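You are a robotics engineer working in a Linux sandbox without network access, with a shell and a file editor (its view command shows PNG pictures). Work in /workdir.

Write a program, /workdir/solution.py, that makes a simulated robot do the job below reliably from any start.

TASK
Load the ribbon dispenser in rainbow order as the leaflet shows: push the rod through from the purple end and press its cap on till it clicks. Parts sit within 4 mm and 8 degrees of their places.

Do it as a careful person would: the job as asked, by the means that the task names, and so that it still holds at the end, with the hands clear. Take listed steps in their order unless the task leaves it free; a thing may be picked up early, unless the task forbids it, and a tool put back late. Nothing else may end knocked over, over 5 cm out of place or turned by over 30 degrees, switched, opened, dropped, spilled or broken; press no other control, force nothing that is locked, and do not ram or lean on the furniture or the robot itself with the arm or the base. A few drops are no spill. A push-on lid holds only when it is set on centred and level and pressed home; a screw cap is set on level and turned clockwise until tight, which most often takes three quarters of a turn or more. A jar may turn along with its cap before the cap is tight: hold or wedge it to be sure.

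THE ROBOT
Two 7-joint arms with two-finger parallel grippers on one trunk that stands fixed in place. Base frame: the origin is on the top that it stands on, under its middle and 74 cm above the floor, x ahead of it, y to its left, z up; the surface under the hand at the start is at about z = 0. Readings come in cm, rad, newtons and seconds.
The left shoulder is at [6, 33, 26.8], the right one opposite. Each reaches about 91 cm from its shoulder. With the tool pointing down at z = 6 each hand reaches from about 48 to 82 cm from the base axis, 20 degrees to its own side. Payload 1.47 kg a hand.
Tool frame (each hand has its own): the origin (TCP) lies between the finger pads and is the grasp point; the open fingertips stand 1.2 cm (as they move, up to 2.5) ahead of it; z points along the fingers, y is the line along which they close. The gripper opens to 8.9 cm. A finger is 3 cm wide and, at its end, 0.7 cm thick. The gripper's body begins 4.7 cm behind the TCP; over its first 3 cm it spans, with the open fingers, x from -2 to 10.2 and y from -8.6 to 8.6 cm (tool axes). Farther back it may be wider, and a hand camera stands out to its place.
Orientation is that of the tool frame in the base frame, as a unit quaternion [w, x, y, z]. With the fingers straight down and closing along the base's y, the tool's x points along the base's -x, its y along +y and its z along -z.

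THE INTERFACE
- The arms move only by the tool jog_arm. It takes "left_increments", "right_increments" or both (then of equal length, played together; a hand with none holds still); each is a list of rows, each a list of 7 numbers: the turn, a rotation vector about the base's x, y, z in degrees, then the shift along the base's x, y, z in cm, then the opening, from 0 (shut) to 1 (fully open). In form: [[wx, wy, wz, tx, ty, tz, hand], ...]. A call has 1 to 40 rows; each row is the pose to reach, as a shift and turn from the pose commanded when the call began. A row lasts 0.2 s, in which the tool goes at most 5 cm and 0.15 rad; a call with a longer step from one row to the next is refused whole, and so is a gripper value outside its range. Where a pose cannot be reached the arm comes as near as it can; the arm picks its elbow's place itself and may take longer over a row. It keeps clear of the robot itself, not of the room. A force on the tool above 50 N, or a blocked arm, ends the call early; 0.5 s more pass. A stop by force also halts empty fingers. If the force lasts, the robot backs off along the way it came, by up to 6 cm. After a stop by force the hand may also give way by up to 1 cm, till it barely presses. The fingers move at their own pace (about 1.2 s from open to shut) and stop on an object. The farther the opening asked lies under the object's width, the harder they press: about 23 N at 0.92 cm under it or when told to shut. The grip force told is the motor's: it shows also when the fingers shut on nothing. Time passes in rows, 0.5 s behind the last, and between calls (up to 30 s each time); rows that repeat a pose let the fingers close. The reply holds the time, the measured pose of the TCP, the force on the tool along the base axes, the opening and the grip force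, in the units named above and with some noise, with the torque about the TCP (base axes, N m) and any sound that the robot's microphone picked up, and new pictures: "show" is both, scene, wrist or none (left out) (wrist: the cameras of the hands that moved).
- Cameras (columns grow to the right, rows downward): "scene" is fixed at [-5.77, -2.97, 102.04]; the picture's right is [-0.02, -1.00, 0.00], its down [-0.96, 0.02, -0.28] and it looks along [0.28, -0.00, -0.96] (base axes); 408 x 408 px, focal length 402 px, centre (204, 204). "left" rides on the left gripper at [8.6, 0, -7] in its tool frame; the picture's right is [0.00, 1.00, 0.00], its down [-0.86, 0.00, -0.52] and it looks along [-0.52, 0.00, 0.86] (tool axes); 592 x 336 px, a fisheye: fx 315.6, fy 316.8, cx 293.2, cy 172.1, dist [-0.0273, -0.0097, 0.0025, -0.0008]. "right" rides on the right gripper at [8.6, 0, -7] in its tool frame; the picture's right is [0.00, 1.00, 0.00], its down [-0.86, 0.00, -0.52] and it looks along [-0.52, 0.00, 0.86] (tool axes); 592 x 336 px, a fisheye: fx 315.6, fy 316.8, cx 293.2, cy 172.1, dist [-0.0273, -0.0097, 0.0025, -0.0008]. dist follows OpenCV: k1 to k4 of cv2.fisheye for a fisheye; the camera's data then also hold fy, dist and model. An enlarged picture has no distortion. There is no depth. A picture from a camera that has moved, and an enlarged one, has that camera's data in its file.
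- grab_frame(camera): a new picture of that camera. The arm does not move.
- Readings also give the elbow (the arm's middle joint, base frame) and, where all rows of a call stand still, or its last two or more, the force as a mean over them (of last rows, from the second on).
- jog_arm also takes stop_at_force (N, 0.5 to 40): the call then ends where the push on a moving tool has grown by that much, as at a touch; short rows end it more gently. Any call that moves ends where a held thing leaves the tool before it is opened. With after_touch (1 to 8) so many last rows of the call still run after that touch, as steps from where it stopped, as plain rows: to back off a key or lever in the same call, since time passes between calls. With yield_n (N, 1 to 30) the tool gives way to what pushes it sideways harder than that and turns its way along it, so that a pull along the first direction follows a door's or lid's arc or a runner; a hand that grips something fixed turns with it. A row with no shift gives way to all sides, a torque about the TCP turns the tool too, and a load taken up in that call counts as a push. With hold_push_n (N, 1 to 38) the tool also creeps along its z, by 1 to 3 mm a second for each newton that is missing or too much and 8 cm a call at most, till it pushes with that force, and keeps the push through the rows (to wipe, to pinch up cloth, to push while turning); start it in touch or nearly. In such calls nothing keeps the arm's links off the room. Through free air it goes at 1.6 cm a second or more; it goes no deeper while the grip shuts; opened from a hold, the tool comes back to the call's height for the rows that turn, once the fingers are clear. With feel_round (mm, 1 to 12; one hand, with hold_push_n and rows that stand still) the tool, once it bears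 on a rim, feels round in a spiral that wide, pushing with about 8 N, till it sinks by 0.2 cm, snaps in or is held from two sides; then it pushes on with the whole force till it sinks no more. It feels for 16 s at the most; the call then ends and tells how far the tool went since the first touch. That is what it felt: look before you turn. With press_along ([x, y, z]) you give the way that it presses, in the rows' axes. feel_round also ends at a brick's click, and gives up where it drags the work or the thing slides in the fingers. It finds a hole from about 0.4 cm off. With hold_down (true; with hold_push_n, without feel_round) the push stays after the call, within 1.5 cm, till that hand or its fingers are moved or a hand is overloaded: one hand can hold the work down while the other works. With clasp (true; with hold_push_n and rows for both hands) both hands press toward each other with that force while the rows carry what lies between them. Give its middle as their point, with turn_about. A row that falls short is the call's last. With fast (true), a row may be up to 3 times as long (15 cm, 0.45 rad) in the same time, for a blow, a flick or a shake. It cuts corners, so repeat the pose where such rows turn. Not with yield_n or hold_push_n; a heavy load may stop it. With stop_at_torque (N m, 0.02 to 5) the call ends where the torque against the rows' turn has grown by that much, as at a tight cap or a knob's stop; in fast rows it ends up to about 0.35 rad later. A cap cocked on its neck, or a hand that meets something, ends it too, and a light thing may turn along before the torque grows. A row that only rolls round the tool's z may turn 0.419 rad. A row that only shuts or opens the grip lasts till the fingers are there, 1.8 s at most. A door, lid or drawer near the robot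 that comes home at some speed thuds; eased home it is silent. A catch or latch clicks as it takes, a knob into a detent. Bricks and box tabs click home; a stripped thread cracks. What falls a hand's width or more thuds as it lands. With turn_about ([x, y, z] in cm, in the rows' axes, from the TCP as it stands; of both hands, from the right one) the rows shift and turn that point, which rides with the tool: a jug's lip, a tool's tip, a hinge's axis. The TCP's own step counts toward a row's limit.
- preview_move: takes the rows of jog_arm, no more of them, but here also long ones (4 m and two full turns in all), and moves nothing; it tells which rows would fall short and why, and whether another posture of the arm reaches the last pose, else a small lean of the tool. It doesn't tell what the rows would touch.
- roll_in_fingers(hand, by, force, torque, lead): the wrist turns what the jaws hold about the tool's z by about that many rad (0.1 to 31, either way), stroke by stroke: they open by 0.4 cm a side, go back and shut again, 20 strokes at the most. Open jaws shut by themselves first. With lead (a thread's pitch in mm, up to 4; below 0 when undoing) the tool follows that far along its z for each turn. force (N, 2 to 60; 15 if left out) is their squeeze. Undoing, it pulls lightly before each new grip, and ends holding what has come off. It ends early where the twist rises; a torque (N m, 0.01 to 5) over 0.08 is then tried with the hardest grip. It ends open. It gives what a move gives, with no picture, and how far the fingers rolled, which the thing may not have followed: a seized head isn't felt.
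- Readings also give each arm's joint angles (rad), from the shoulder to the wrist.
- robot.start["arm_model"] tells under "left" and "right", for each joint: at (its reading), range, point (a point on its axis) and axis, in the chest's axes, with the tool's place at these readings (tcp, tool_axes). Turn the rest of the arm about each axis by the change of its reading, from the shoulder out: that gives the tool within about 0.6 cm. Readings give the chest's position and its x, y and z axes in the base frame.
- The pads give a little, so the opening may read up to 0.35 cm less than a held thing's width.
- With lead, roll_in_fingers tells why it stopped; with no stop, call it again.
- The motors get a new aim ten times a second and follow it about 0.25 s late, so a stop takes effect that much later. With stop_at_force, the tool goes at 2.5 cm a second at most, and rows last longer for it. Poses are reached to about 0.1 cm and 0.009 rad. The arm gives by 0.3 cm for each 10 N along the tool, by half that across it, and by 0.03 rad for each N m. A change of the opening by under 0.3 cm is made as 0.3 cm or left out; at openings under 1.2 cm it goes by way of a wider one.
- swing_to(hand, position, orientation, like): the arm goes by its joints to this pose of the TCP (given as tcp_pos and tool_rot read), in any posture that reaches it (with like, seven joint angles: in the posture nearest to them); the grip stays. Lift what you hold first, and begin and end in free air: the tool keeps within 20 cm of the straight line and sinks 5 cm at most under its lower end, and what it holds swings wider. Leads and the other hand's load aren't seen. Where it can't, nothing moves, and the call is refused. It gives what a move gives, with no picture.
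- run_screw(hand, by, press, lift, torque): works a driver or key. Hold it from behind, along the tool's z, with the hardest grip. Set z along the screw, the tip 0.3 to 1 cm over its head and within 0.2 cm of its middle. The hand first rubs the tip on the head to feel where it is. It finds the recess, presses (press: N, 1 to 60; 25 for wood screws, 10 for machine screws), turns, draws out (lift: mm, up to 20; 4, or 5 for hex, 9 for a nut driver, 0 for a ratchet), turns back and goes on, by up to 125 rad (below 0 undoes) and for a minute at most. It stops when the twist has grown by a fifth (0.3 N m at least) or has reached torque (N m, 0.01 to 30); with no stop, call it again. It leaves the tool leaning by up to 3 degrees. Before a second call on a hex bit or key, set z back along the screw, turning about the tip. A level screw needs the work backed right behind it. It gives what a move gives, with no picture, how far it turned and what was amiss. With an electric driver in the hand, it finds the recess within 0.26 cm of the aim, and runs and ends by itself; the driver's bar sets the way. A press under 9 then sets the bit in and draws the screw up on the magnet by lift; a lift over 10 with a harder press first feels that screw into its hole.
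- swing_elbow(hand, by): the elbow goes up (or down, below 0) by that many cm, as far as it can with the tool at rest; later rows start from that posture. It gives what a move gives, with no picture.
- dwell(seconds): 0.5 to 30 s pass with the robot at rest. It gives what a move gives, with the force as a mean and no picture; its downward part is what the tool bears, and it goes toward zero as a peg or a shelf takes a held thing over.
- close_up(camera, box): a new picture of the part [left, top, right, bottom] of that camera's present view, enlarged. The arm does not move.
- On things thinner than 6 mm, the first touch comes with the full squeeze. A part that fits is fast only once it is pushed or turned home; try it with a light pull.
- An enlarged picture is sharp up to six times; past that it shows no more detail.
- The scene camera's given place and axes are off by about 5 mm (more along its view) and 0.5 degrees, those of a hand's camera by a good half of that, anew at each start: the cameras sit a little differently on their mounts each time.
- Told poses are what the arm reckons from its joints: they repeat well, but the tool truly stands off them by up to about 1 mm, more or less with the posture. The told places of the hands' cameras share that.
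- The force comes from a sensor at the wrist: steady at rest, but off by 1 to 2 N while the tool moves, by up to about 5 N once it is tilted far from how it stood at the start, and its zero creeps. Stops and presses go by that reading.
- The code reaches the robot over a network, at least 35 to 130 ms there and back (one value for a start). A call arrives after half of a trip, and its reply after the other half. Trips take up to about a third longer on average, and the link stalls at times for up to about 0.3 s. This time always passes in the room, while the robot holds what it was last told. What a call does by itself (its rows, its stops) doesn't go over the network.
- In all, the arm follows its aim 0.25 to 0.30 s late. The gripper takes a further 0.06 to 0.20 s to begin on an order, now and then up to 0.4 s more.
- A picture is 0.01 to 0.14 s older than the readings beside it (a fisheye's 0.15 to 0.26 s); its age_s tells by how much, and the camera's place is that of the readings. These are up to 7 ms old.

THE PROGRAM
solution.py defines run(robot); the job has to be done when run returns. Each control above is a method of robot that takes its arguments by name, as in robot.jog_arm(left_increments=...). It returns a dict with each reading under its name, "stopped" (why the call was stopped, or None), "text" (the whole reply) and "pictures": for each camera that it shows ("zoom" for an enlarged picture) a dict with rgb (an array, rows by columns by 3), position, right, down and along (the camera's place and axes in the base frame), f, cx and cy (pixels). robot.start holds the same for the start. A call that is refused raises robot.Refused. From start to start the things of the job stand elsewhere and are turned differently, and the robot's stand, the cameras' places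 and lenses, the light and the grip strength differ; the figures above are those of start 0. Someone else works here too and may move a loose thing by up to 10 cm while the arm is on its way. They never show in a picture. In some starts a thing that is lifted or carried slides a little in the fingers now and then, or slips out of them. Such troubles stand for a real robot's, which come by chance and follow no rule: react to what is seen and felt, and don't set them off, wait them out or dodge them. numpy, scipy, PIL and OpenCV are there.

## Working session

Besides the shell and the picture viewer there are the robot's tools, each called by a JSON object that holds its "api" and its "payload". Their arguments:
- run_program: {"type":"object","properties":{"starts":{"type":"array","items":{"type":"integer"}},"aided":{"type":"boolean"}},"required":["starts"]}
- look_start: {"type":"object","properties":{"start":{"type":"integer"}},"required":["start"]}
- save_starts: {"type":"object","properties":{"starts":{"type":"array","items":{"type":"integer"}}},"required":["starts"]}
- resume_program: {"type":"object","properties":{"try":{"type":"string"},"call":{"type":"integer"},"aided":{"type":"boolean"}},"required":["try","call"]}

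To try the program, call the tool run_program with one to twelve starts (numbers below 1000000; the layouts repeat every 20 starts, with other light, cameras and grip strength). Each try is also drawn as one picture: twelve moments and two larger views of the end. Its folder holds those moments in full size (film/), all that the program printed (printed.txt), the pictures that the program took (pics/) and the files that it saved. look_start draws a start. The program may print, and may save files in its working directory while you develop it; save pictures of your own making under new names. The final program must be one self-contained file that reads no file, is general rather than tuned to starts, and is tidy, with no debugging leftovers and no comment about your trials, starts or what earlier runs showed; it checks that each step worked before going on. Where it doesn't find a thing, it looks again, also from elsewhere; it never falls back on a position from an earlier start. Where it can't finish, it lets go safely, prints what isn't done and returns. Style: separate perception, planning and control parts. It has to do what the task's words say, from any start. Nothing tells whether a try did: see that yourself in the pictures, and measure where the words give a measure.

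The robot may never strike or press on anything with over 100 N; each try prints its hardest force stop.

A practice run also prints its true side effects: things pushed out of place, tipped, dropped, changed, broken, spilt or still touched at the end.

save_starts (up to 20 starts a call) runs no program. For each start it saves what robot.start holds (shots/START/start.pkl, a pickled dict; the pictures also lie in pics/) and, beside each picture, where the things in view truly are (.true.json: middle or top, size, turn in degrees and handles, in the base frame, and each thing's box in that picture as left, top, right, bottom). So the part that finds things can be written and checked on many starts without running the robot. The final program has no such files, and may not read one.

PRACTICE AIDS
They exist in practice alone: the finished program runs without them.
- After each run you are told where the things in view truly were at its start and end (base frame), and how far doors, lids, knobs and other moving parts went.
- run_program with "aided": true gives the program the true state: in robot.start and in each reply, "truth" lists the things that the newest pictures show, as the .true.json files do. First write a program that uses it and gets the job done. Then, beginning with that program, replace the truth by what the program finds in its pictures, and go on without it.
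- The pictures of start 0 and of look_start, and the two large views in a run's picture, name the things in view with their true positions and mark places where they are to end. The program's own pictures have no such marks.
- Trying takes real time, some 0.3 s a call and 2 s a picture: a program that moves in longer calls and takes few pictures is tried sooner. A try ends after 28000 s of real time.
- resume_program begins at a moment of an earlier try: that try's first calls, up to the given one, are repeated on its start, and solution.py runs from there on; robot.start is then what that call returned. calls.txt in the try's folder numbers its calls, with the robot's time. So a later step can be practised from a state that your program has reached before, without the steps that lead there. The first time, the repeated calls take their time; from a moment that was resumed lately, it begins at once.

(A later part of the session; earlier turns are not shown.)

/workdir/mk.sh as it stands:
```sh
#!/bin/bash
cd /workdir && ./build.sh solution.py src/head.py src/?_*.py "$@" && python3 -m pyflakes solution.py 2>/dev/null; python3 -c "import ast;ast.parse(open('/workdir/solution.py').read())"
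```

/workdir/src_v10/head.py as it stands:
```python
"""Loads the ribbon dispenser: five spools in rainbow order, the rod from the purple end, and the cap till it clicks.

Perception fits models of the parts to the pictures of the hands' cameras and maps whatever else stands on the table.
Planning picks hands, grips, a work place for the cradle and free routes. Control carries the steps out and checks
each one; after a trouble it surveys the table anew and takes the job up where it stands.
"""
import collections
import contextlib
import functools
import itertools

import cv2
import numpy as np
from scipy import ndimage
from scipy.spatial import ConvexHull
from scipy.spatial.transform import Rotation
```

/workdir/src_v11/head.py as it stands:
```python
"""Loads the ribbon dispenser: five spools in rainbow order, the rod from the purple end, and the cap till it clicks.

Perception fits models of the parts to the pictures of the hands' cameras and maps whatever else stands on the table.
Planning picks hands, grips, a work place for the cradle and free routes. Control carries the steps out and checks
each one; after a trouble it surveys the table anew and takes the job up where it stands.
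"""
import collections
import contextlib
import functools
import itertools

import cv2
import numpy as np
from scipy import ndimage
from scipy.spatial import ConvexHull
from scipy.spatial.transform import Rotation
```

```bash
cd /workdir && for i in $(seq 1 57); do if pgrep -f dry.py >/dev/null; then sleep 10; else break; fi; done; cat v/a.txt v/b.txt | tr -d '\000' | cut -c1-120 | sort -n; ./mk.sh; grep -c "" solution.py; md5sum solution.py
```

```text
0 ok 113s calls 217 craR redR bluR oraR greR yelR rodL capR | cradle [42.00 6.00 0.00] heading 105.0 slope 0.0 | leaflet
1 ok 171s calls 254 craR redL bluL oraL greL yelL + rodR/12 + rodL + + capR capR + | cradle [32.00 -20.00 0.00] heading 
2 ok 63s calls 216 [NOROUTE left [37.75 46.15 33.69] heading 180.0 slope 0.0 -> [44.00 34.00 32.00] heading 90.0 slope 0
3 ok 66s calls 219 craR redL bluL oraL greL yelR rodL capR | cradle [38.00 -22.00 0.00] heading 75.0 slope 0.0 | leaflet
4 ok 72s calls 234 craL redL bluR oraL greR yelR rodR capL capL | cradle [42.00 22.00 0.00] heading -75.0 slope 0.0 | le
5 ok 78s calls 232 craL redL bluL oraL greL yelR rodR rodL capR | cradle [34.00 -8.00 0.00] heading 90.0 slope 0.0 | lea
6 ok 92s calls 249 craL redL bluL oraL greL yelR rodR rodL capL/10 capR | cradle [30.00 -22.00 0.00] heading 90.0 slope 
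7 ok 73s calls 216 craR redL bluL oraL greL yelL rodL + capR | cradle [30.00 -22.00 0.00] heading 90.0 slope 0.0 | leafl
8 ok 135s calls 219 craL redR bluR oraL greL yelR rodR capL | cradle [25.00 5.00 0.00] heading -90.0 slope 0.0 | leaflet
9 ok 64s calls 232 craR redL bluL oraL greL yelL rodL capL/25 capR | cradle [30.00 -12.00 0.00] heading 75.0 slope 0.0 |
10 ok 66s calls 236 craL redR bluR oraL greR yelR rodR capR capL | cradle [34.00 20.00 0.00] heading -135.0 slope 0.0 | 
11 ok 69s calls 220 craR redR bluL oraL greL yelR rodL + capR | cradle [32.00 -18.00 0.00] heading 90.0 slope 0.0 | leaf
12 ok 65s calls 236 craL redL bluR oraL greR yelR rodR capR/15 capL | cradle [42.00 22.00 0.00] heading -90.0 slope 0.0 
13 ok 92s calls 220 craR redL bluL oraL greL yelR rodL + capR | cradle [32.00 -21.00 0.00] heading 135.0 slope 0.0 | lea
14 ok 63s calls 220 craR redR bluR oraL greL yelR rodL + capR | cradle [30.00 -24.00 0.00] heading 90.0 slope 0.0 | leaf
15 ok 96s calls 221 craR redL bluL oraL greL yelR rodL + capR + | cradle [32.00 -21.00 0.00] heading 135.0 slope 0.0 | l
16 ok 56s calls 229 craR redR bluL [NOROUTE left [41.38 5.97 12.50] heading 107.3 slope -0.8 -> [42.00 -28.00 13.00] hea
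17 ok 54s calls 217 craL redL bluL oraL greL yelR rodL capR | cradle [32.00 -6.00 0.00] heading 90.0 slope 0.0 | leaflet
18 ok 74s calls 245 craL redR bluR oraR greR yelR rodR/10 rodR capL capL | cradle [30.00 22.00 0.00] heading -90.0 slope
19 ok 52s calls 226 craL/15 + redR bluR oraL greR yelR rodL capR | cradle [28.00 -26.00 0.00] heading 90.0 slope 0.0 | l
1879
4e61ce28e268b28e053839f0ca0fb93f  solution.py
```

{"api": "run_program", "payload": {"starts": [300,301,302,303,304,305,306,307,308,309]}}

```text
start 300: the program ran to its end; ended at 546 s after 333 calls; force stops 0; side effects: none; picture: runs/045_start300/film.png
truly, at the start (base frame, cm): dispenser cradle middle [12.1, -6.5, 2.9], turned 72.0 degrees; red ribbon spool middle [40.8, -21.3, 4.2], turned 33.0 degrees; orange ribbon spool middle [32.4, -8.1, 4.2], turned 33.0 degrees; yellow ribbon spool middle [43.7, -25.6, 4.2], turned 33.0 degrees; green ribbon spool middle [35.2, -12.5, 4.2], turned 33.0 degrees; blue ribbon spool middle [38.0, -16.9, 4.2], turned 33.0 degrees; wooden rod middle [22.8, -17.8, 2.0], turned 84.0 degrees; purple end cap middle [30.8, 6.4, 1.2], turned 89.0 degrees; leaflet middle [62.0, -5.7, 13.3], turned -92.0 degrees; letter a block middle [43.5, -48.8, 1.4], turned -87.0 degrees; thumb nut middle [29.0, -48.5, 0.6], turned 0.0 degrees; letter o block middle [43.9, -54.0, 1.4], turned -94.0 degrees; spool rest middle [38.0, -16.9, 1.8], turned -57.0 degrees; letter k block middle [43.5, -59.2, 1.4], turned -90.0 degrees; stamp mount middle [33.5, -67.0, 2.0], turned -90.0 degrees; rod rest middle [22.8, -18.1, 1.1], turned -96.0 degrees
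truly, at the end (base frame, cm): dispenser cradle middle [42.3, 5.4, 2.9], turned 105.0 degrees; red ribbon spool middle [43.6, 0.4, 4.2], turned 15.0 degrees; orange ribbon spool middle [42.9, 2.9, 4.2], turned 15.0 degrees; yellow ribbon spool middle [42.3, 5.3, 4.2], turned 15.0 degrees; green ribbon spool middle [41.6, 7.9, 4.2], turned 15.0 degrees; blue ribbon spool middle [41.0, 10.3, 4.2], turned 13.0 degrees; wooden rod middle [42.1, 6.1, 4.1], turned -169.0 degrees; purple end cap middle [44.5, -2.9, 4.1], turned -166.0 degrees; letter a block middle [43.5, -48.8, 1.4], turned -87.0 degrees; letter o block middle [43.9, -54.0, 1.4], turned -94.0 degrees; thumb nut middle [29.0, -48.5, 0.6], turned 0.0 degrees; letter k block middle [43.5, -59.2, 1.4], turned -90.0 degrees; spool rest middle [37.9, -17.0, 1.8], turned -57.0 degrees; leaflet middle [60.9, -67.0, 13.3], turned -90.0 degrees; rod rest middle [22.8, -18.1, 1.1], turned -96.0 degrees; stamp mount middle [33.5, -67.0, 2.0], turned -90.0 degrees
Trouble: the rod has slid in the fingers.
The dispenser is loaded.

start 301: the program ran to its end; ended at 626 s after 345 calls; force stops 0; side effects: none; picture: runs/045_start301/film.png
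truly, at the start (base frame, cm): dispenser cradle middle [34.5, -12.4, 2.9], turned -1.0 degrees; red ribbon spool middle [27.8, 12.2, 4.2], turned 1.0 degrees; orange ribbon spool middle [27.6, 27.8, 4.2], turned 1.0 degrees; yellow ribbon spool middle [27.8, 7.0, 4.2], turned 1.0 degrees; green ribbon spool middle [27.7, 22.6, 4.2], turned 1.0 degrees; blue ribbon spool middle [27.7, 17.4, 4.2], turned 1.0 degrees; wooden rod middle [13.3, 4.7, 2.0], turned 66.0 degrees; purple end cap middle [20.9, 17.4, 1.2], turned 97.0 degrees; leaflet middle [48.4, 20.4, 13.3], turned -99.0 degrees; spool rest middle [27.7, 17.4, 1.8], turned -89.0 degrees; letter a block middle [38.5, -33.8, 1.4], turned -87.0 degrees; letter o block middle [38.9, -39.0, 1.4], turned -94.0 degrees; rod rest middle [13.2, 4.4, 1.1], turned -114.0 degrees; thumb nut middle [24.0, -33.5, 0.6], turned 0.0 degrees
truly, at the end (base frame, cm): dispenser cradle middle [33.2, -20.1, 2.9], turned 135.0 degrees; red ribbon spool middle [36.8, -23.8, 4.2], turned -136.0 degrees; orange ribbon spool middle [35.1, -22.0, 4.2], turned 45.0 degrees; yellow ribbon spool middle [33.2, -20.2, 4.2], turned -135.0 degrees; green ribbon spool middle [31.4, -18.3, 4.2], turned -135.0 degrees; blue ribbon spool middle [29.6, -16.5, 4.2], turned -134.0 degrees; wooden rod middle [32.7, -19.6, 4.1], turned -135.0 degrees; purple end cap middle [39.2, -26.2, 4.1], turned -135.0 degrees; leaflet middle [48.4, 20.4, 13.3], turned -99.0 degrees; leaflet middle [55.9, -52.0, 13.3], turned -90.0 degrees; letter o block middle [38.9, -39.0, 1.4], turned -94.0 degrees; letter a block middle [38.5, -33.8, 1.4], turned -87.0 degrees; letter k block middle [38.5, -44.2, 1.4], turned -90.0 degrees; stamp mount middle [28.5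, -52.0, 2.0], turned -90.0 degrees; thumb nut middle [24.0, -33.5, 0.6], turned 0.0 degrees; spool rest middle [27.7, 17.4, 1.8], turned -89.0 degrees
Trouble: the right hand was stopped (right hand): the held thing left the tool; the commanded pose is now the measured one.
The dispenser is loaded.

start 302: the program ran to its end; ended at 438 s after 279 calls; force stops 0; side effects: none; picture: runs/045_start302/film.png
truly, at the start (base frame, cm): dispenser cradle middle [34.2, 16.4, 2.9], turned -94.0 degrees; red ribbon spool middle [45.0, 10.6, 4.2], turned -4.0 degrees; orange ribbon spool middle [45.9, 26.2, 4.2], turned -4.0 degrees; yellow ribbon spool middle [44.6, 5.4, 4.2], turned -4.0 degrees; green ribbon spool middle [45.6, 21.0, 4.2], turned -4.0 degrees; blue ribbon spool middle [45.3, 15.8, 4.2], turned -4.0 degrees; wooden rod middle [16.8, 14.9, 2.0], turned 88.0 degrees; purple end cap middle [35.8, 29.8, 1.2], turned 71.0 degrees; leaflet middle [62.7, 10.6, 13.3], turned -90.0 degrees; spool rest middle [45.3, 15.8, 1.8], turned -94.0 degrees; letter a block middle [43.5, -28.8, 1.4], turned -87.0 degrees; rod rest middle [16.8, 14.5, 1.1], turned -92.0 degrees; thumb nut middle [29.0, -28.5, 0.6], turned 0.0 degrees; letter o block middle [43.9, -34.0, 1.4], turned -94.0 degrees
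truly, at the end (base frame, cm): dispenser cradle middle [34.3, 16.9, 2.9], turned -93.0 degrees; red ribbon spool middle [34.6, 22.0, 4.2], turned -5.0 degrees; orange ribbon spool middle [34.4, 19.5, 4.2], turned 176.0 degrees; yellow ribbon spool middle [34.3, 16.9, 4.2], turned -2.0 degrees; green ribbon spool middle [34.1, 14.4, 4.2], turned -3.0 degrees; blue ribbon spool middle [33.9, 11.8, 4.2], turned -3.0 degrees; wooden rod middle [34.2, 16.2, 4.1], turned -4.0 degrees; purple end cap middle [34.8, 25.5, 4.1], turned -3.0 degrees; leaflet middle [60.9, -47.0, 13.3], turned -90.0 degrees; letter k block middle [43.5, -39.2, 1.4], turned -90.0 degrees; letter o block middle [43.9, -34.0, 1.4], turned -94.0 degrees; letter a block middle [43.5, -28.8, 1.4], turned -87.0 degrees; stamp mount middle [33.5, -47.0, 2.0], turned -90.0 degrees; spool rest middle [45.2, 15.8, 1.8], turned -94.0 degrees; thumb nut middle [29.0, -28.5, 0.6], turned 0.0 degrees; metal frame middle [23.7, -47.0, 1.4], turned -90.0 degrees
Trouble: the left hand has no free way.
The dispenser is loaded.

start 303: the program ran to its end; ended at 461 s after 282 calls; force stops 0; side effects: none; picture: runs/045_start303/film.png
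truly, at the start (base frame, cm): dispenser cradle middle [36.7, -25.4, 2.9], turned -141.0 degrees; red ribbon spool middle [33.6, 1.8, 4.2], turned -17.0 degrees; orange ribbon spool middle [38.1, 16.7, 4.2], turned -17.0 degrees; yellow ribbon spool middle [32.1, -3.2, 4.2], turned -17.0 degrees; green ribbon spool middle [36.6, 11.7, 4.2], turned -17.0 degrees; blue ribbon spool middle [35.1, 6.8, 4.2], turned -17.0 degrees; wooden rod middle [14.6, -0.6, 2.0], turned 93.0 degrees; purple end cap middle [24.4, 13.3, 1.2], turned 102.0 degrees; spool rest middle [35.1, 6.8, 1.8], turned -107.0 degrees; leaflet middle [60.4, 2.1, 13.3], turned -95.0 degrees; letter a block middle [43.5, -43.8, 1.4], turned -87.0 degrees; thumb nut middle [29.0, -43.5, 0.6], turned 0.0 degrees; rod rest middle [14.6, -1.0, 1.1], turned -87.0 degrees; letter o block middle [43.9, -49.0, 1.4], turned -94.0 degrees; letter k block middle [43.5, -54.2, 1.4], turned -90.0 degrees
truly, at the end (base frame, cm): dispenser cradle middle [37.9, -20.6, 2.9], turned 74.0 degrees; red ribbon spool middle [36.5, -25.6, 4.2], turned -16.0 degrees; orange ribbon spool middle [37.2, -23.2, 4.2], turned -16.0 degrees; yellow ribbon spool middle [37.9, -20.6, 4.2], turned 164.0 degrees; green ribbon spool middle [38.6, -18.2, 4.2], turned -21.0 degrees; blue ribbon spool middle [39.3, -15.7, 4.2], turned -19.0 degrees; wooden rod middle [38.1, -19.9, 4.1], turned 56.0 degrees; purple end cap middle [35.6, -28.8, 4.1], turned -15.0 degrees; letter a block middle [43.5, -43.8, 1.4], turned -87.0 degrees; letter o block middle [43.9, -49.0, 1.4], turned -94.0 degrees; letter k block middle [43.5, -54.2, 1.4], turned -90.0 degrees; thumb nut middle [29.0, -43.5, 0.6], turned 0.0 degrees; leaflet middle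 [60.9, -62.0, 13.3], turned -90.0 degrees; stamp mount middle [33.5, -62.0, 2.0], turned -90.0 degrees; spool rest middle [35.0, 6.8, 1.8], turned -107.0 degrees; leaflet middle [60.4, 2.1, 13.3], turned -95.0 degrees
The dispenser is loaded.

start 304: the program ran to its end; ended at 467 s after 288 calls; force stops 0; side effects: none; picture: runs/045_start304/film.png
truly, at the start (base frame, cm): dispenser cradle middle [34.3, 17.6, 2.9], turned -98.0 degrees; red ribbon spool middle [36.7, -10.7, 4.2], turned -3.0 degrees; orange ribbon spool middle [37.5, 4.9, 4.2], turned -3.0 degrees; yellow ribbon spool middle [36.5, -15.9, 4.2], turned -3.0 degrees; green ribbon spool middle [37.2, -0.3, 4.2], turned -3.0 degrees; blue ribbon spool middle [37.0, -5.5, 4.2], turned -3.0 degrees; wooden rod middle [23.8, -0.3, 2.0], turned 90.0 degrees; purple end cap middle [24.6, 21.3, 1.2], turned 91.0 degrees; leaflet middle [61.9, 8.1, 13.3], turned -90.0 degrees; spool rest middle [37.0, -5.5, 1.8], turned -93.0 degrees; rod rest middle [23.8, -0.6, 1.1], turned -90.0 degrees; letter a block middle [43.5, -38.8, 1.4], turned -87.0 degrees; letter o block middle [43.9, -44.0, 1.4], turned -94.0 degrees
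truly, at the end (base frame, cm): dispenser cradle middle [28.4, -25.5, 2.9], turned 128.0 degrees; red ribbon spool middle [31.6, -29.5, 4.2], turned 38.0 degrees; orange ribbon spool middle [30.1, -27.6, 4.2], turned 38.0 degrees; yellow ribbon spool middle [28.4, -25.5, 4.2], turned 38.0 degrees; green ribbon spool middle [26.8, -23.4, 4.2], turned 38.0 degrees; blue ribbon spool middle [25.2, -21.4, 4.2], turned 38.0 degrees; wooden rod middle [27.9, -24.9, 4.1], turned -142.0 degrees; purple end cap middle [33.7, -32.2, 4.1], turned -142.0 degrees; letter a block middle [43.5, -38.8, 1.4], turned -87.0 degrees; letter o block middle [43.9, -44.0, 1.4], turned -94.0 degrees; letter k block middle [43.5, -49.2, 1.4], turned -90.0 degrees; leaflet middle [60.9, -57.0, 13.3], turned -90.0 degrees; thumb nut middle [29.0, -38.5, 0.6], turned 0.0 degrees; stamp mount middle [33.5, -57.0, 2.0], turned -90.0 degrees; leaflet middle [61.9, 8.1, 13.3], turned -90.0 degrees; metal frame middle [23.7, -57.0, 1.4], turned -90.0 degrees
The dispenser is loaded.

start 305: the program ran to its end; ended at 539 s after 330 calls; force stops 0; side effects: none; picture: runs/045_start305/film.png
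truly, at the start (base frame, cm): dispenser cradle middle [34.5, 8.9, 2.9], turned 83.0 degrees; red ribbon spool middle [46.7, 1.4, 4.2], turned 3.0 degrees; orange ribbon spool middle [45.9, 17.0, 4.2], turned 3.0 degrees; yellow ribbon spool middle [47.0, -3.8, 4.2], turned 3.0 degrees; green ribbon spool middle [46.2, 11.8, 4.2], turned 3.0 degrees; blue ribbon spool middle [46.5, 6.6, 4.2], turned 3.0 degrees; wooden rod middle [16.6, 6.8, 2.0], turned 50.0 degrees; purple end cap middle [26.8, 6.8, 1.2], turned 85.0 degrees; leaflet middle [62.9, 2.1, 13.3], turned -91.0 degrees; spool rest middle [46.5, 6.6, 1.8], turned -87.0 degrees; rod rest middle [16.4, 6.5, 1.1], turned -130.0 degrees; letter a block middle [43.5, -38.8, 1.4], turned -87.0 degrees
truly, at the end (base frame, cm): dispenser cradle middle [33.9, -8.6, 2.9], turned 90.0 degrees; red ribbon spool middle [33.8, -13.7, 4.2], turned 0.0 degrees; orange ribbon spool middle [33.8, -11.2, 4.2], turned -1.0 degrees; yellow ribbon spool middle [33.9, -8.6, 4.2], turned 0.0 degrees; green ribbon spool middle [33.9, -6.0, 4.2], turned 0.0 degrees; blue ribbon spool middle [33.9, -3.5, 4.2], turned 0.0 degrees; wooden rod middle [33.8, -7.8, 4.1], turned 2.0 degrees; purple end cap middle [33.8, -17.1, 4.1], turned 1.0 degrees; letter a block middle [43.5, -38.8, 1.4], turned -87.0 degrees; letter o block middle [43.9, -44.0, 1.4], turned -94.0 degrees; letter k block middle [43.5, -49.2, 1.4], turned -90.0 degrees; leaflet middle [60.9, -57.0, 13.3], turned -90.0 degrees; thumb nut middle [29.0, -38.5, 0.6], turned 0.0 degrees; stamp mount middle [33.5, -57.0, 2.0], turned -90.0 degrees; spool rest middle [46.4, 6.6, 1.8], turned -87.0 degrees; metal frame middle [23.7, -57.0, 1.4], turned -90.0 degrees
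Trouble: the cradle is not as expected.
The dispenser is loaded.

start 306: the program ran to its end; ended at 569 s after 342 calls; force stops 0; side effects: none; picture: runs/045_start306/film.png
truly, at the start (base frame, cm): dispenser cradle middle [29.6, 2.1, 2.9], turned 88.0 degrees; red ribbon spool middle [39.2, 4.2, 4.2], turned -4.0 degrees; orange ribbon spool middle [40.2, 19.7, 4.2], turned -4.0 degrees; yellow ribbon spool middle [38.8, -1.0, 4.2], turned -4.0 degrees; green ribbon spool middle [39.9, 14.5, 4.2], turned -4.0 degrees; blue ribbon spool middle [39.5, 9.3, 4.2], turned -4.0 degrees; wooden rod middle [17.0, 4.7, 2.0], turned 57.0 degrees; purple end cap middle [19.0, 20.1, 1.2], turned 102.0 degrees; leaflet middle [57.3, 7.9, 13.3], turned -93.0 degrees; spool rest middle [39.5, 9.3, 1.8], turned -94.0 degrees; rod rest middle [16.8, 4.4, 1.1], turned -123.0 degrees
truly, at the end (base frame, cm): dispenser cradle middle [29.3, -4.6, 2.9], turned 91.0 degrees; red ribbon spool middle [29.3, -9.8, 4.2], turned -1.0 degrees; orange ribbon spool middle [29.3, -7.2, 4.2], turned 1.0 degrees; yellow ribbon spool middle [29.3, -4.6, 4.2], turned 3.0 degrees; green ribbon spool middle [29.3, -2.0, 4.2], turned 0.0 degrees; blue ribbon spool middle [29.2, 0.6, 4.2], turned -7.0 degrees; wooden rod middle [29.3, -3.9, 4.1], turned 5.0 degrees; purple end cap middle [29.3, -13.2, 4.1], turned 1.0 degrees; letter a block middle [38.5, -38.8, 1.4], turned -87.0 degrees; letter o block middle [38.9, -44.0, 1.4], turned -94.0 degrees; leaflet middle [55.9, -57.0, 13.3], turned -90.0 degrees; letter k block middle [38.5, -49.2, 1.4], turned -90.0 degrees; thumb nut middle [24.0, -38.5, 0.6], turned 0.0 degrees; leaflet middle [57.3, 7.9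, 13.3], turned -93.0 degrees; stamp mount middle [28.5, -57.0, 2.0], turned -90.0 degrees; spool rest middle [39.6, 9.3, 1.8], turned -94.0 degrees
Trouble: the left hand was stopped (left hand): the held thing left the tool; the commanded pose is now the measured one.
The dispenser is loaded.

start 307: the program ran to its end; ended at 450 s after 278 calls; force stops 0; side effects: none; picture: runs/045_start307/film.png
truly, at the start (base frame, cm): dispenser cradle middle [38.0, -17.8, 2.9], turned -15.0 degrees; red ribbon spool middle [40.0, 8.0, 4.2], turned -15.0 degrees; orange ribbon spool middle [44.0, 23.1, 4.2], turned -15.0 degrees; yellow ribbon spool middle [38.6, 3.0, 4.2], turned -15.0 degrees; green ribbon spool middle [42.7, 18.1, 4.2], turned -15.0 degrees; blue ribbon spool middle [41.3, 13.0, 4.2], turned -15.0 degrees; wooden rod middle [24.7, 3.1, 2.0], turned 56.0 degrees; purple end cap middle [31.2, 15.5, 1.2], turned 83.0 degrees; spool rest middle [41.3, 13.0, 1.8], turned -105.0 degrees; rod rest middle [24.5, 2.8, 1.1], turned -124.0 degrees; leaflet middle [62.4, 2.2, 13.3], turned -89.0 degrees; letter a block middle [43.5, -38.8, 1.4], turned -87.0 degrees; thumb nut middle [29.0, -38.5, 0.6], turned 0.0 degrees; letter o block middle [43.9, -44.0, 1.4], turned -94.0 degrees
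truly, at the end (base frame, cm): dispenser cradle middle [30.2, -22.3, 2.9], turned 90.0 degrees; red ribbon spool middle [30.1, -27.5, 4.2], turned 0.0 degrees; orange ribbon spool middle [30.2, -25.0, 4.2], turned 0.0 degrees; yellow ribbon spool middle [30.2, -22.4, 4.2], turned 0.0 degrees; green ribbon spool middle [30.2, -19.8, 4.2], turned -180.0 degrees; blue ribbon spool middle [30.2, -17.2, 4.2], turned -3.0 degrees; wooden rod middle [30.2, -21.6, 4.1], turned -53.0 degrees; purple end cap middle [30.1, -30.9, 4.1], turned -175.0 degrees; letter a block middle [43.5, -38.8, 1.4], turned -87.0 degrees; letter o block middle [43.9, -44.0, 1.4], turned -94.0 degrees; letter k block middle [43.5, -49.2, 1.4], turned -90.0 degrees; leaflet middle [60.9, -57.0, 13.3], turned -90.0 degrees; thumb nut middle [29.0, -38.5, 0.6], turned 0.0 degrees; spool rest middle [41.3, 13.0, 1.8], turned -105.0 degrees; stamp mount middle [33.5, -57.0, 2.0], turned -90.0 degrees; metal frame middle [23.7, -57.0, 1.4], turned -90.0 degrees
The dispenser is loaded.

start 308: the program ran to its end; ended at 416 s after 278 calls; force stops 0; side effects: none; picture: runs/045_start308/film.png
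truly, at the start (base frame, cm): dispenser cradle middle [33.3, 7.2, 2.9], turned -90.0 degrees; red ribbon spool middle [45.0, -5.9, 4.2], turned 2.0 degrees; orange ribbon spool middle [44.4, 9.7, 4.2], turned 2.0 degrees; yellow ribbon spool middle [45.2, -11.1, 4.2], turned 2.0 degrees; green ribbon spool middle [44.6, 4.5, 4.2], turned 2.0 degrees; blue ribbon spool middle [44.8, -0.7, 4.2], turned 2.0 degrees; wooden rod middle [32.6, -13.2, 2.0], turned 86.0 degrees; purple end cap middle [30.2, 24.2, 1.2], turned 101.0 degrees; rod rest middle [32.5, -13.6, 1.1], turned -94.0 degrees; spool rest middle [44.8, -0.7, 1.8], turned -88.0 degrees; leaflet middle [60.8, 3.4, 13.3], turned -89.0 degrees; letter a block middle [43.5, -38.8, 1.4], turned -87.0 degrees; thumb nut middle [29.0, -38.5, 0.6], turned 0.0 degrees; letter o block middle [43.9, -44.0, 1.4], turned -94.0 degrees; letter k block middle [43.5, -49.2, 1.4], turned -90.0 degrees
truly, at the end (base frame, cm): dispenser cradle middle [33.3, 7.4, 2.9], turned -89.0 degrees; red ribbon spool middle [33.2, 12.6, 4.2], turned 1.0 degrees; orange ribbon spool middle [33.3, 10.1, 4.2], turned 0.0 degrees; yellow ribbon spool middle [33.3, 7.4, 4.2], turned 2.0 degrees; green ribbon spool middle [33.3, 4.9, 4.2], turned 4.0 degrees; blue ribbon spool middle [33.3, 2.3, 4.2], turned 1.0 degrees; wooden rod middle [33.3, 6.7, 4.1], turned 0.0 degrees; purple end cap middle [33.2, 16.0, 4.1], turned 0.0 degrees; letter a block middle [43.5, -38.8, 1.4], turned -87.0 degrees; letter o block middle [43.9, -44.0, 1.4], turned -94.0 degrees; letter k block middle [43.5, -49.2, 1.4], turned -90.0 degrees; leaflet middle [60.9, -57.0, 13.3], turned -90.0 degrees; thumb nut middle [29.0, -38.5, 0.6], turned 0.0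 degrees; stamp mount middle [33.5, -57.0, 2.0], turned -90.0 degrees; metal frame middle [23.7, -57.0, 1.4], turned -90.0 degrees; rod rest middle [32.5, -13.6, 1.1], turned -94.0 degrees
The dispenser is loaded.

start 309: the program ran to its end; ended at 560 s after 352 calls; force stops 0; side effects: none; picture: runs/045_start309/film.png
truly, at the start (base frame, cm): dispenser cradle middle [26.2, -17.7, 2.9], turned 122.0 degrees; red ribbon spool middle [26.9, 15.2, 4.2], turned -4.0 degrees; orange ribbon spool middle [28.0, 30.8, 4.2], turned -4.0 degrees; yellow ribbon spool middle [26.5, 10.0, 4.2], turned -4.0 degrees; green ribbon spool middle [27.6, 25.6, 4.2], turned -4.0 degrees; blue ribbon spool middle [27.2, 20.4, 4.2], turned -4.0 degrees; wooden rod middle [16.4, 5.0, 2.0], turned 84.0 degrees; purple end cap middle [13.8, 24.8, 1.2], turned 73.0 degrees; leaflet middle [51.2, 11.8, 13.3], turned -85.0 degrees; letter a block middle [33.5, -33.8, 1.4], turned -87.0 degrees; spool rest middle [27.2, 20.4, 1.8], turned -94.0 degrees; letter o block middle [33.9, -39.0, 1.4], turned -94.0 degrees; letter k block middle [33.5, -44.2, 1.4], turned -90.0 degrees; thumb nut middle [19.0, -33.5, 0.6], turned 0.0 degrees; rod rest middle [16.4, 4.7, 1.1], turned -96.0 degrees; leaflet middle [50.9, -52.0, 13.3], turned -90.0 degrees
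truly, at the end (base frame, cm): dispenser cradle middle [29.8, -12.6, 2.9], turned 75.0 degrees; red ribbon spool middle [28.4, -17.6, 4.2], turned -15.0 degrees; orange ribbon spool middle [29.1, -15.2, 4.2], turned -15.0 degrees; yellow ribbon spool middle [29.8, -12.6, 4.2], turned 165.0 degrees; green ribbon spool middle [30.4, -10.1, 4.2], turned -15.0 degrees; blue ribbon spool middle [31.1, -7.7, 4.2], turned -15.0 degrees; wooden rod middle [30.0, -11.9, 4.1], turned -14.0 degrees; purple end cap middle [27.5, -20.8, 4.1], turned -15.0 degrees; leaflet middle [50.9, -52.0, 13.3], turned -90.0 degrees; letter o block middle [33.9, -39.0, 1.4], turned -94.0 degrees; letter a block middle [33.5, -33.8, 1.4], turned -87.0 degrees; letter k block middle [33.5, -44.2, 1.4], turned -90.0 degrees; leaflet middle [51.2, 11.8, 13.3], turned -85.0 degrees; spool rest middle [27.3, 20.4, 1.8], turned -94.0 degrees; stamp mount middle [23.5, -52.0, 2.0], turned -90.0 degrees; thumb nut middle [19.0, -33.5, 0.6], turned 0.0 degrees
Trouble: the orange has slid in the fingers.
The dispenser is loaded.
```

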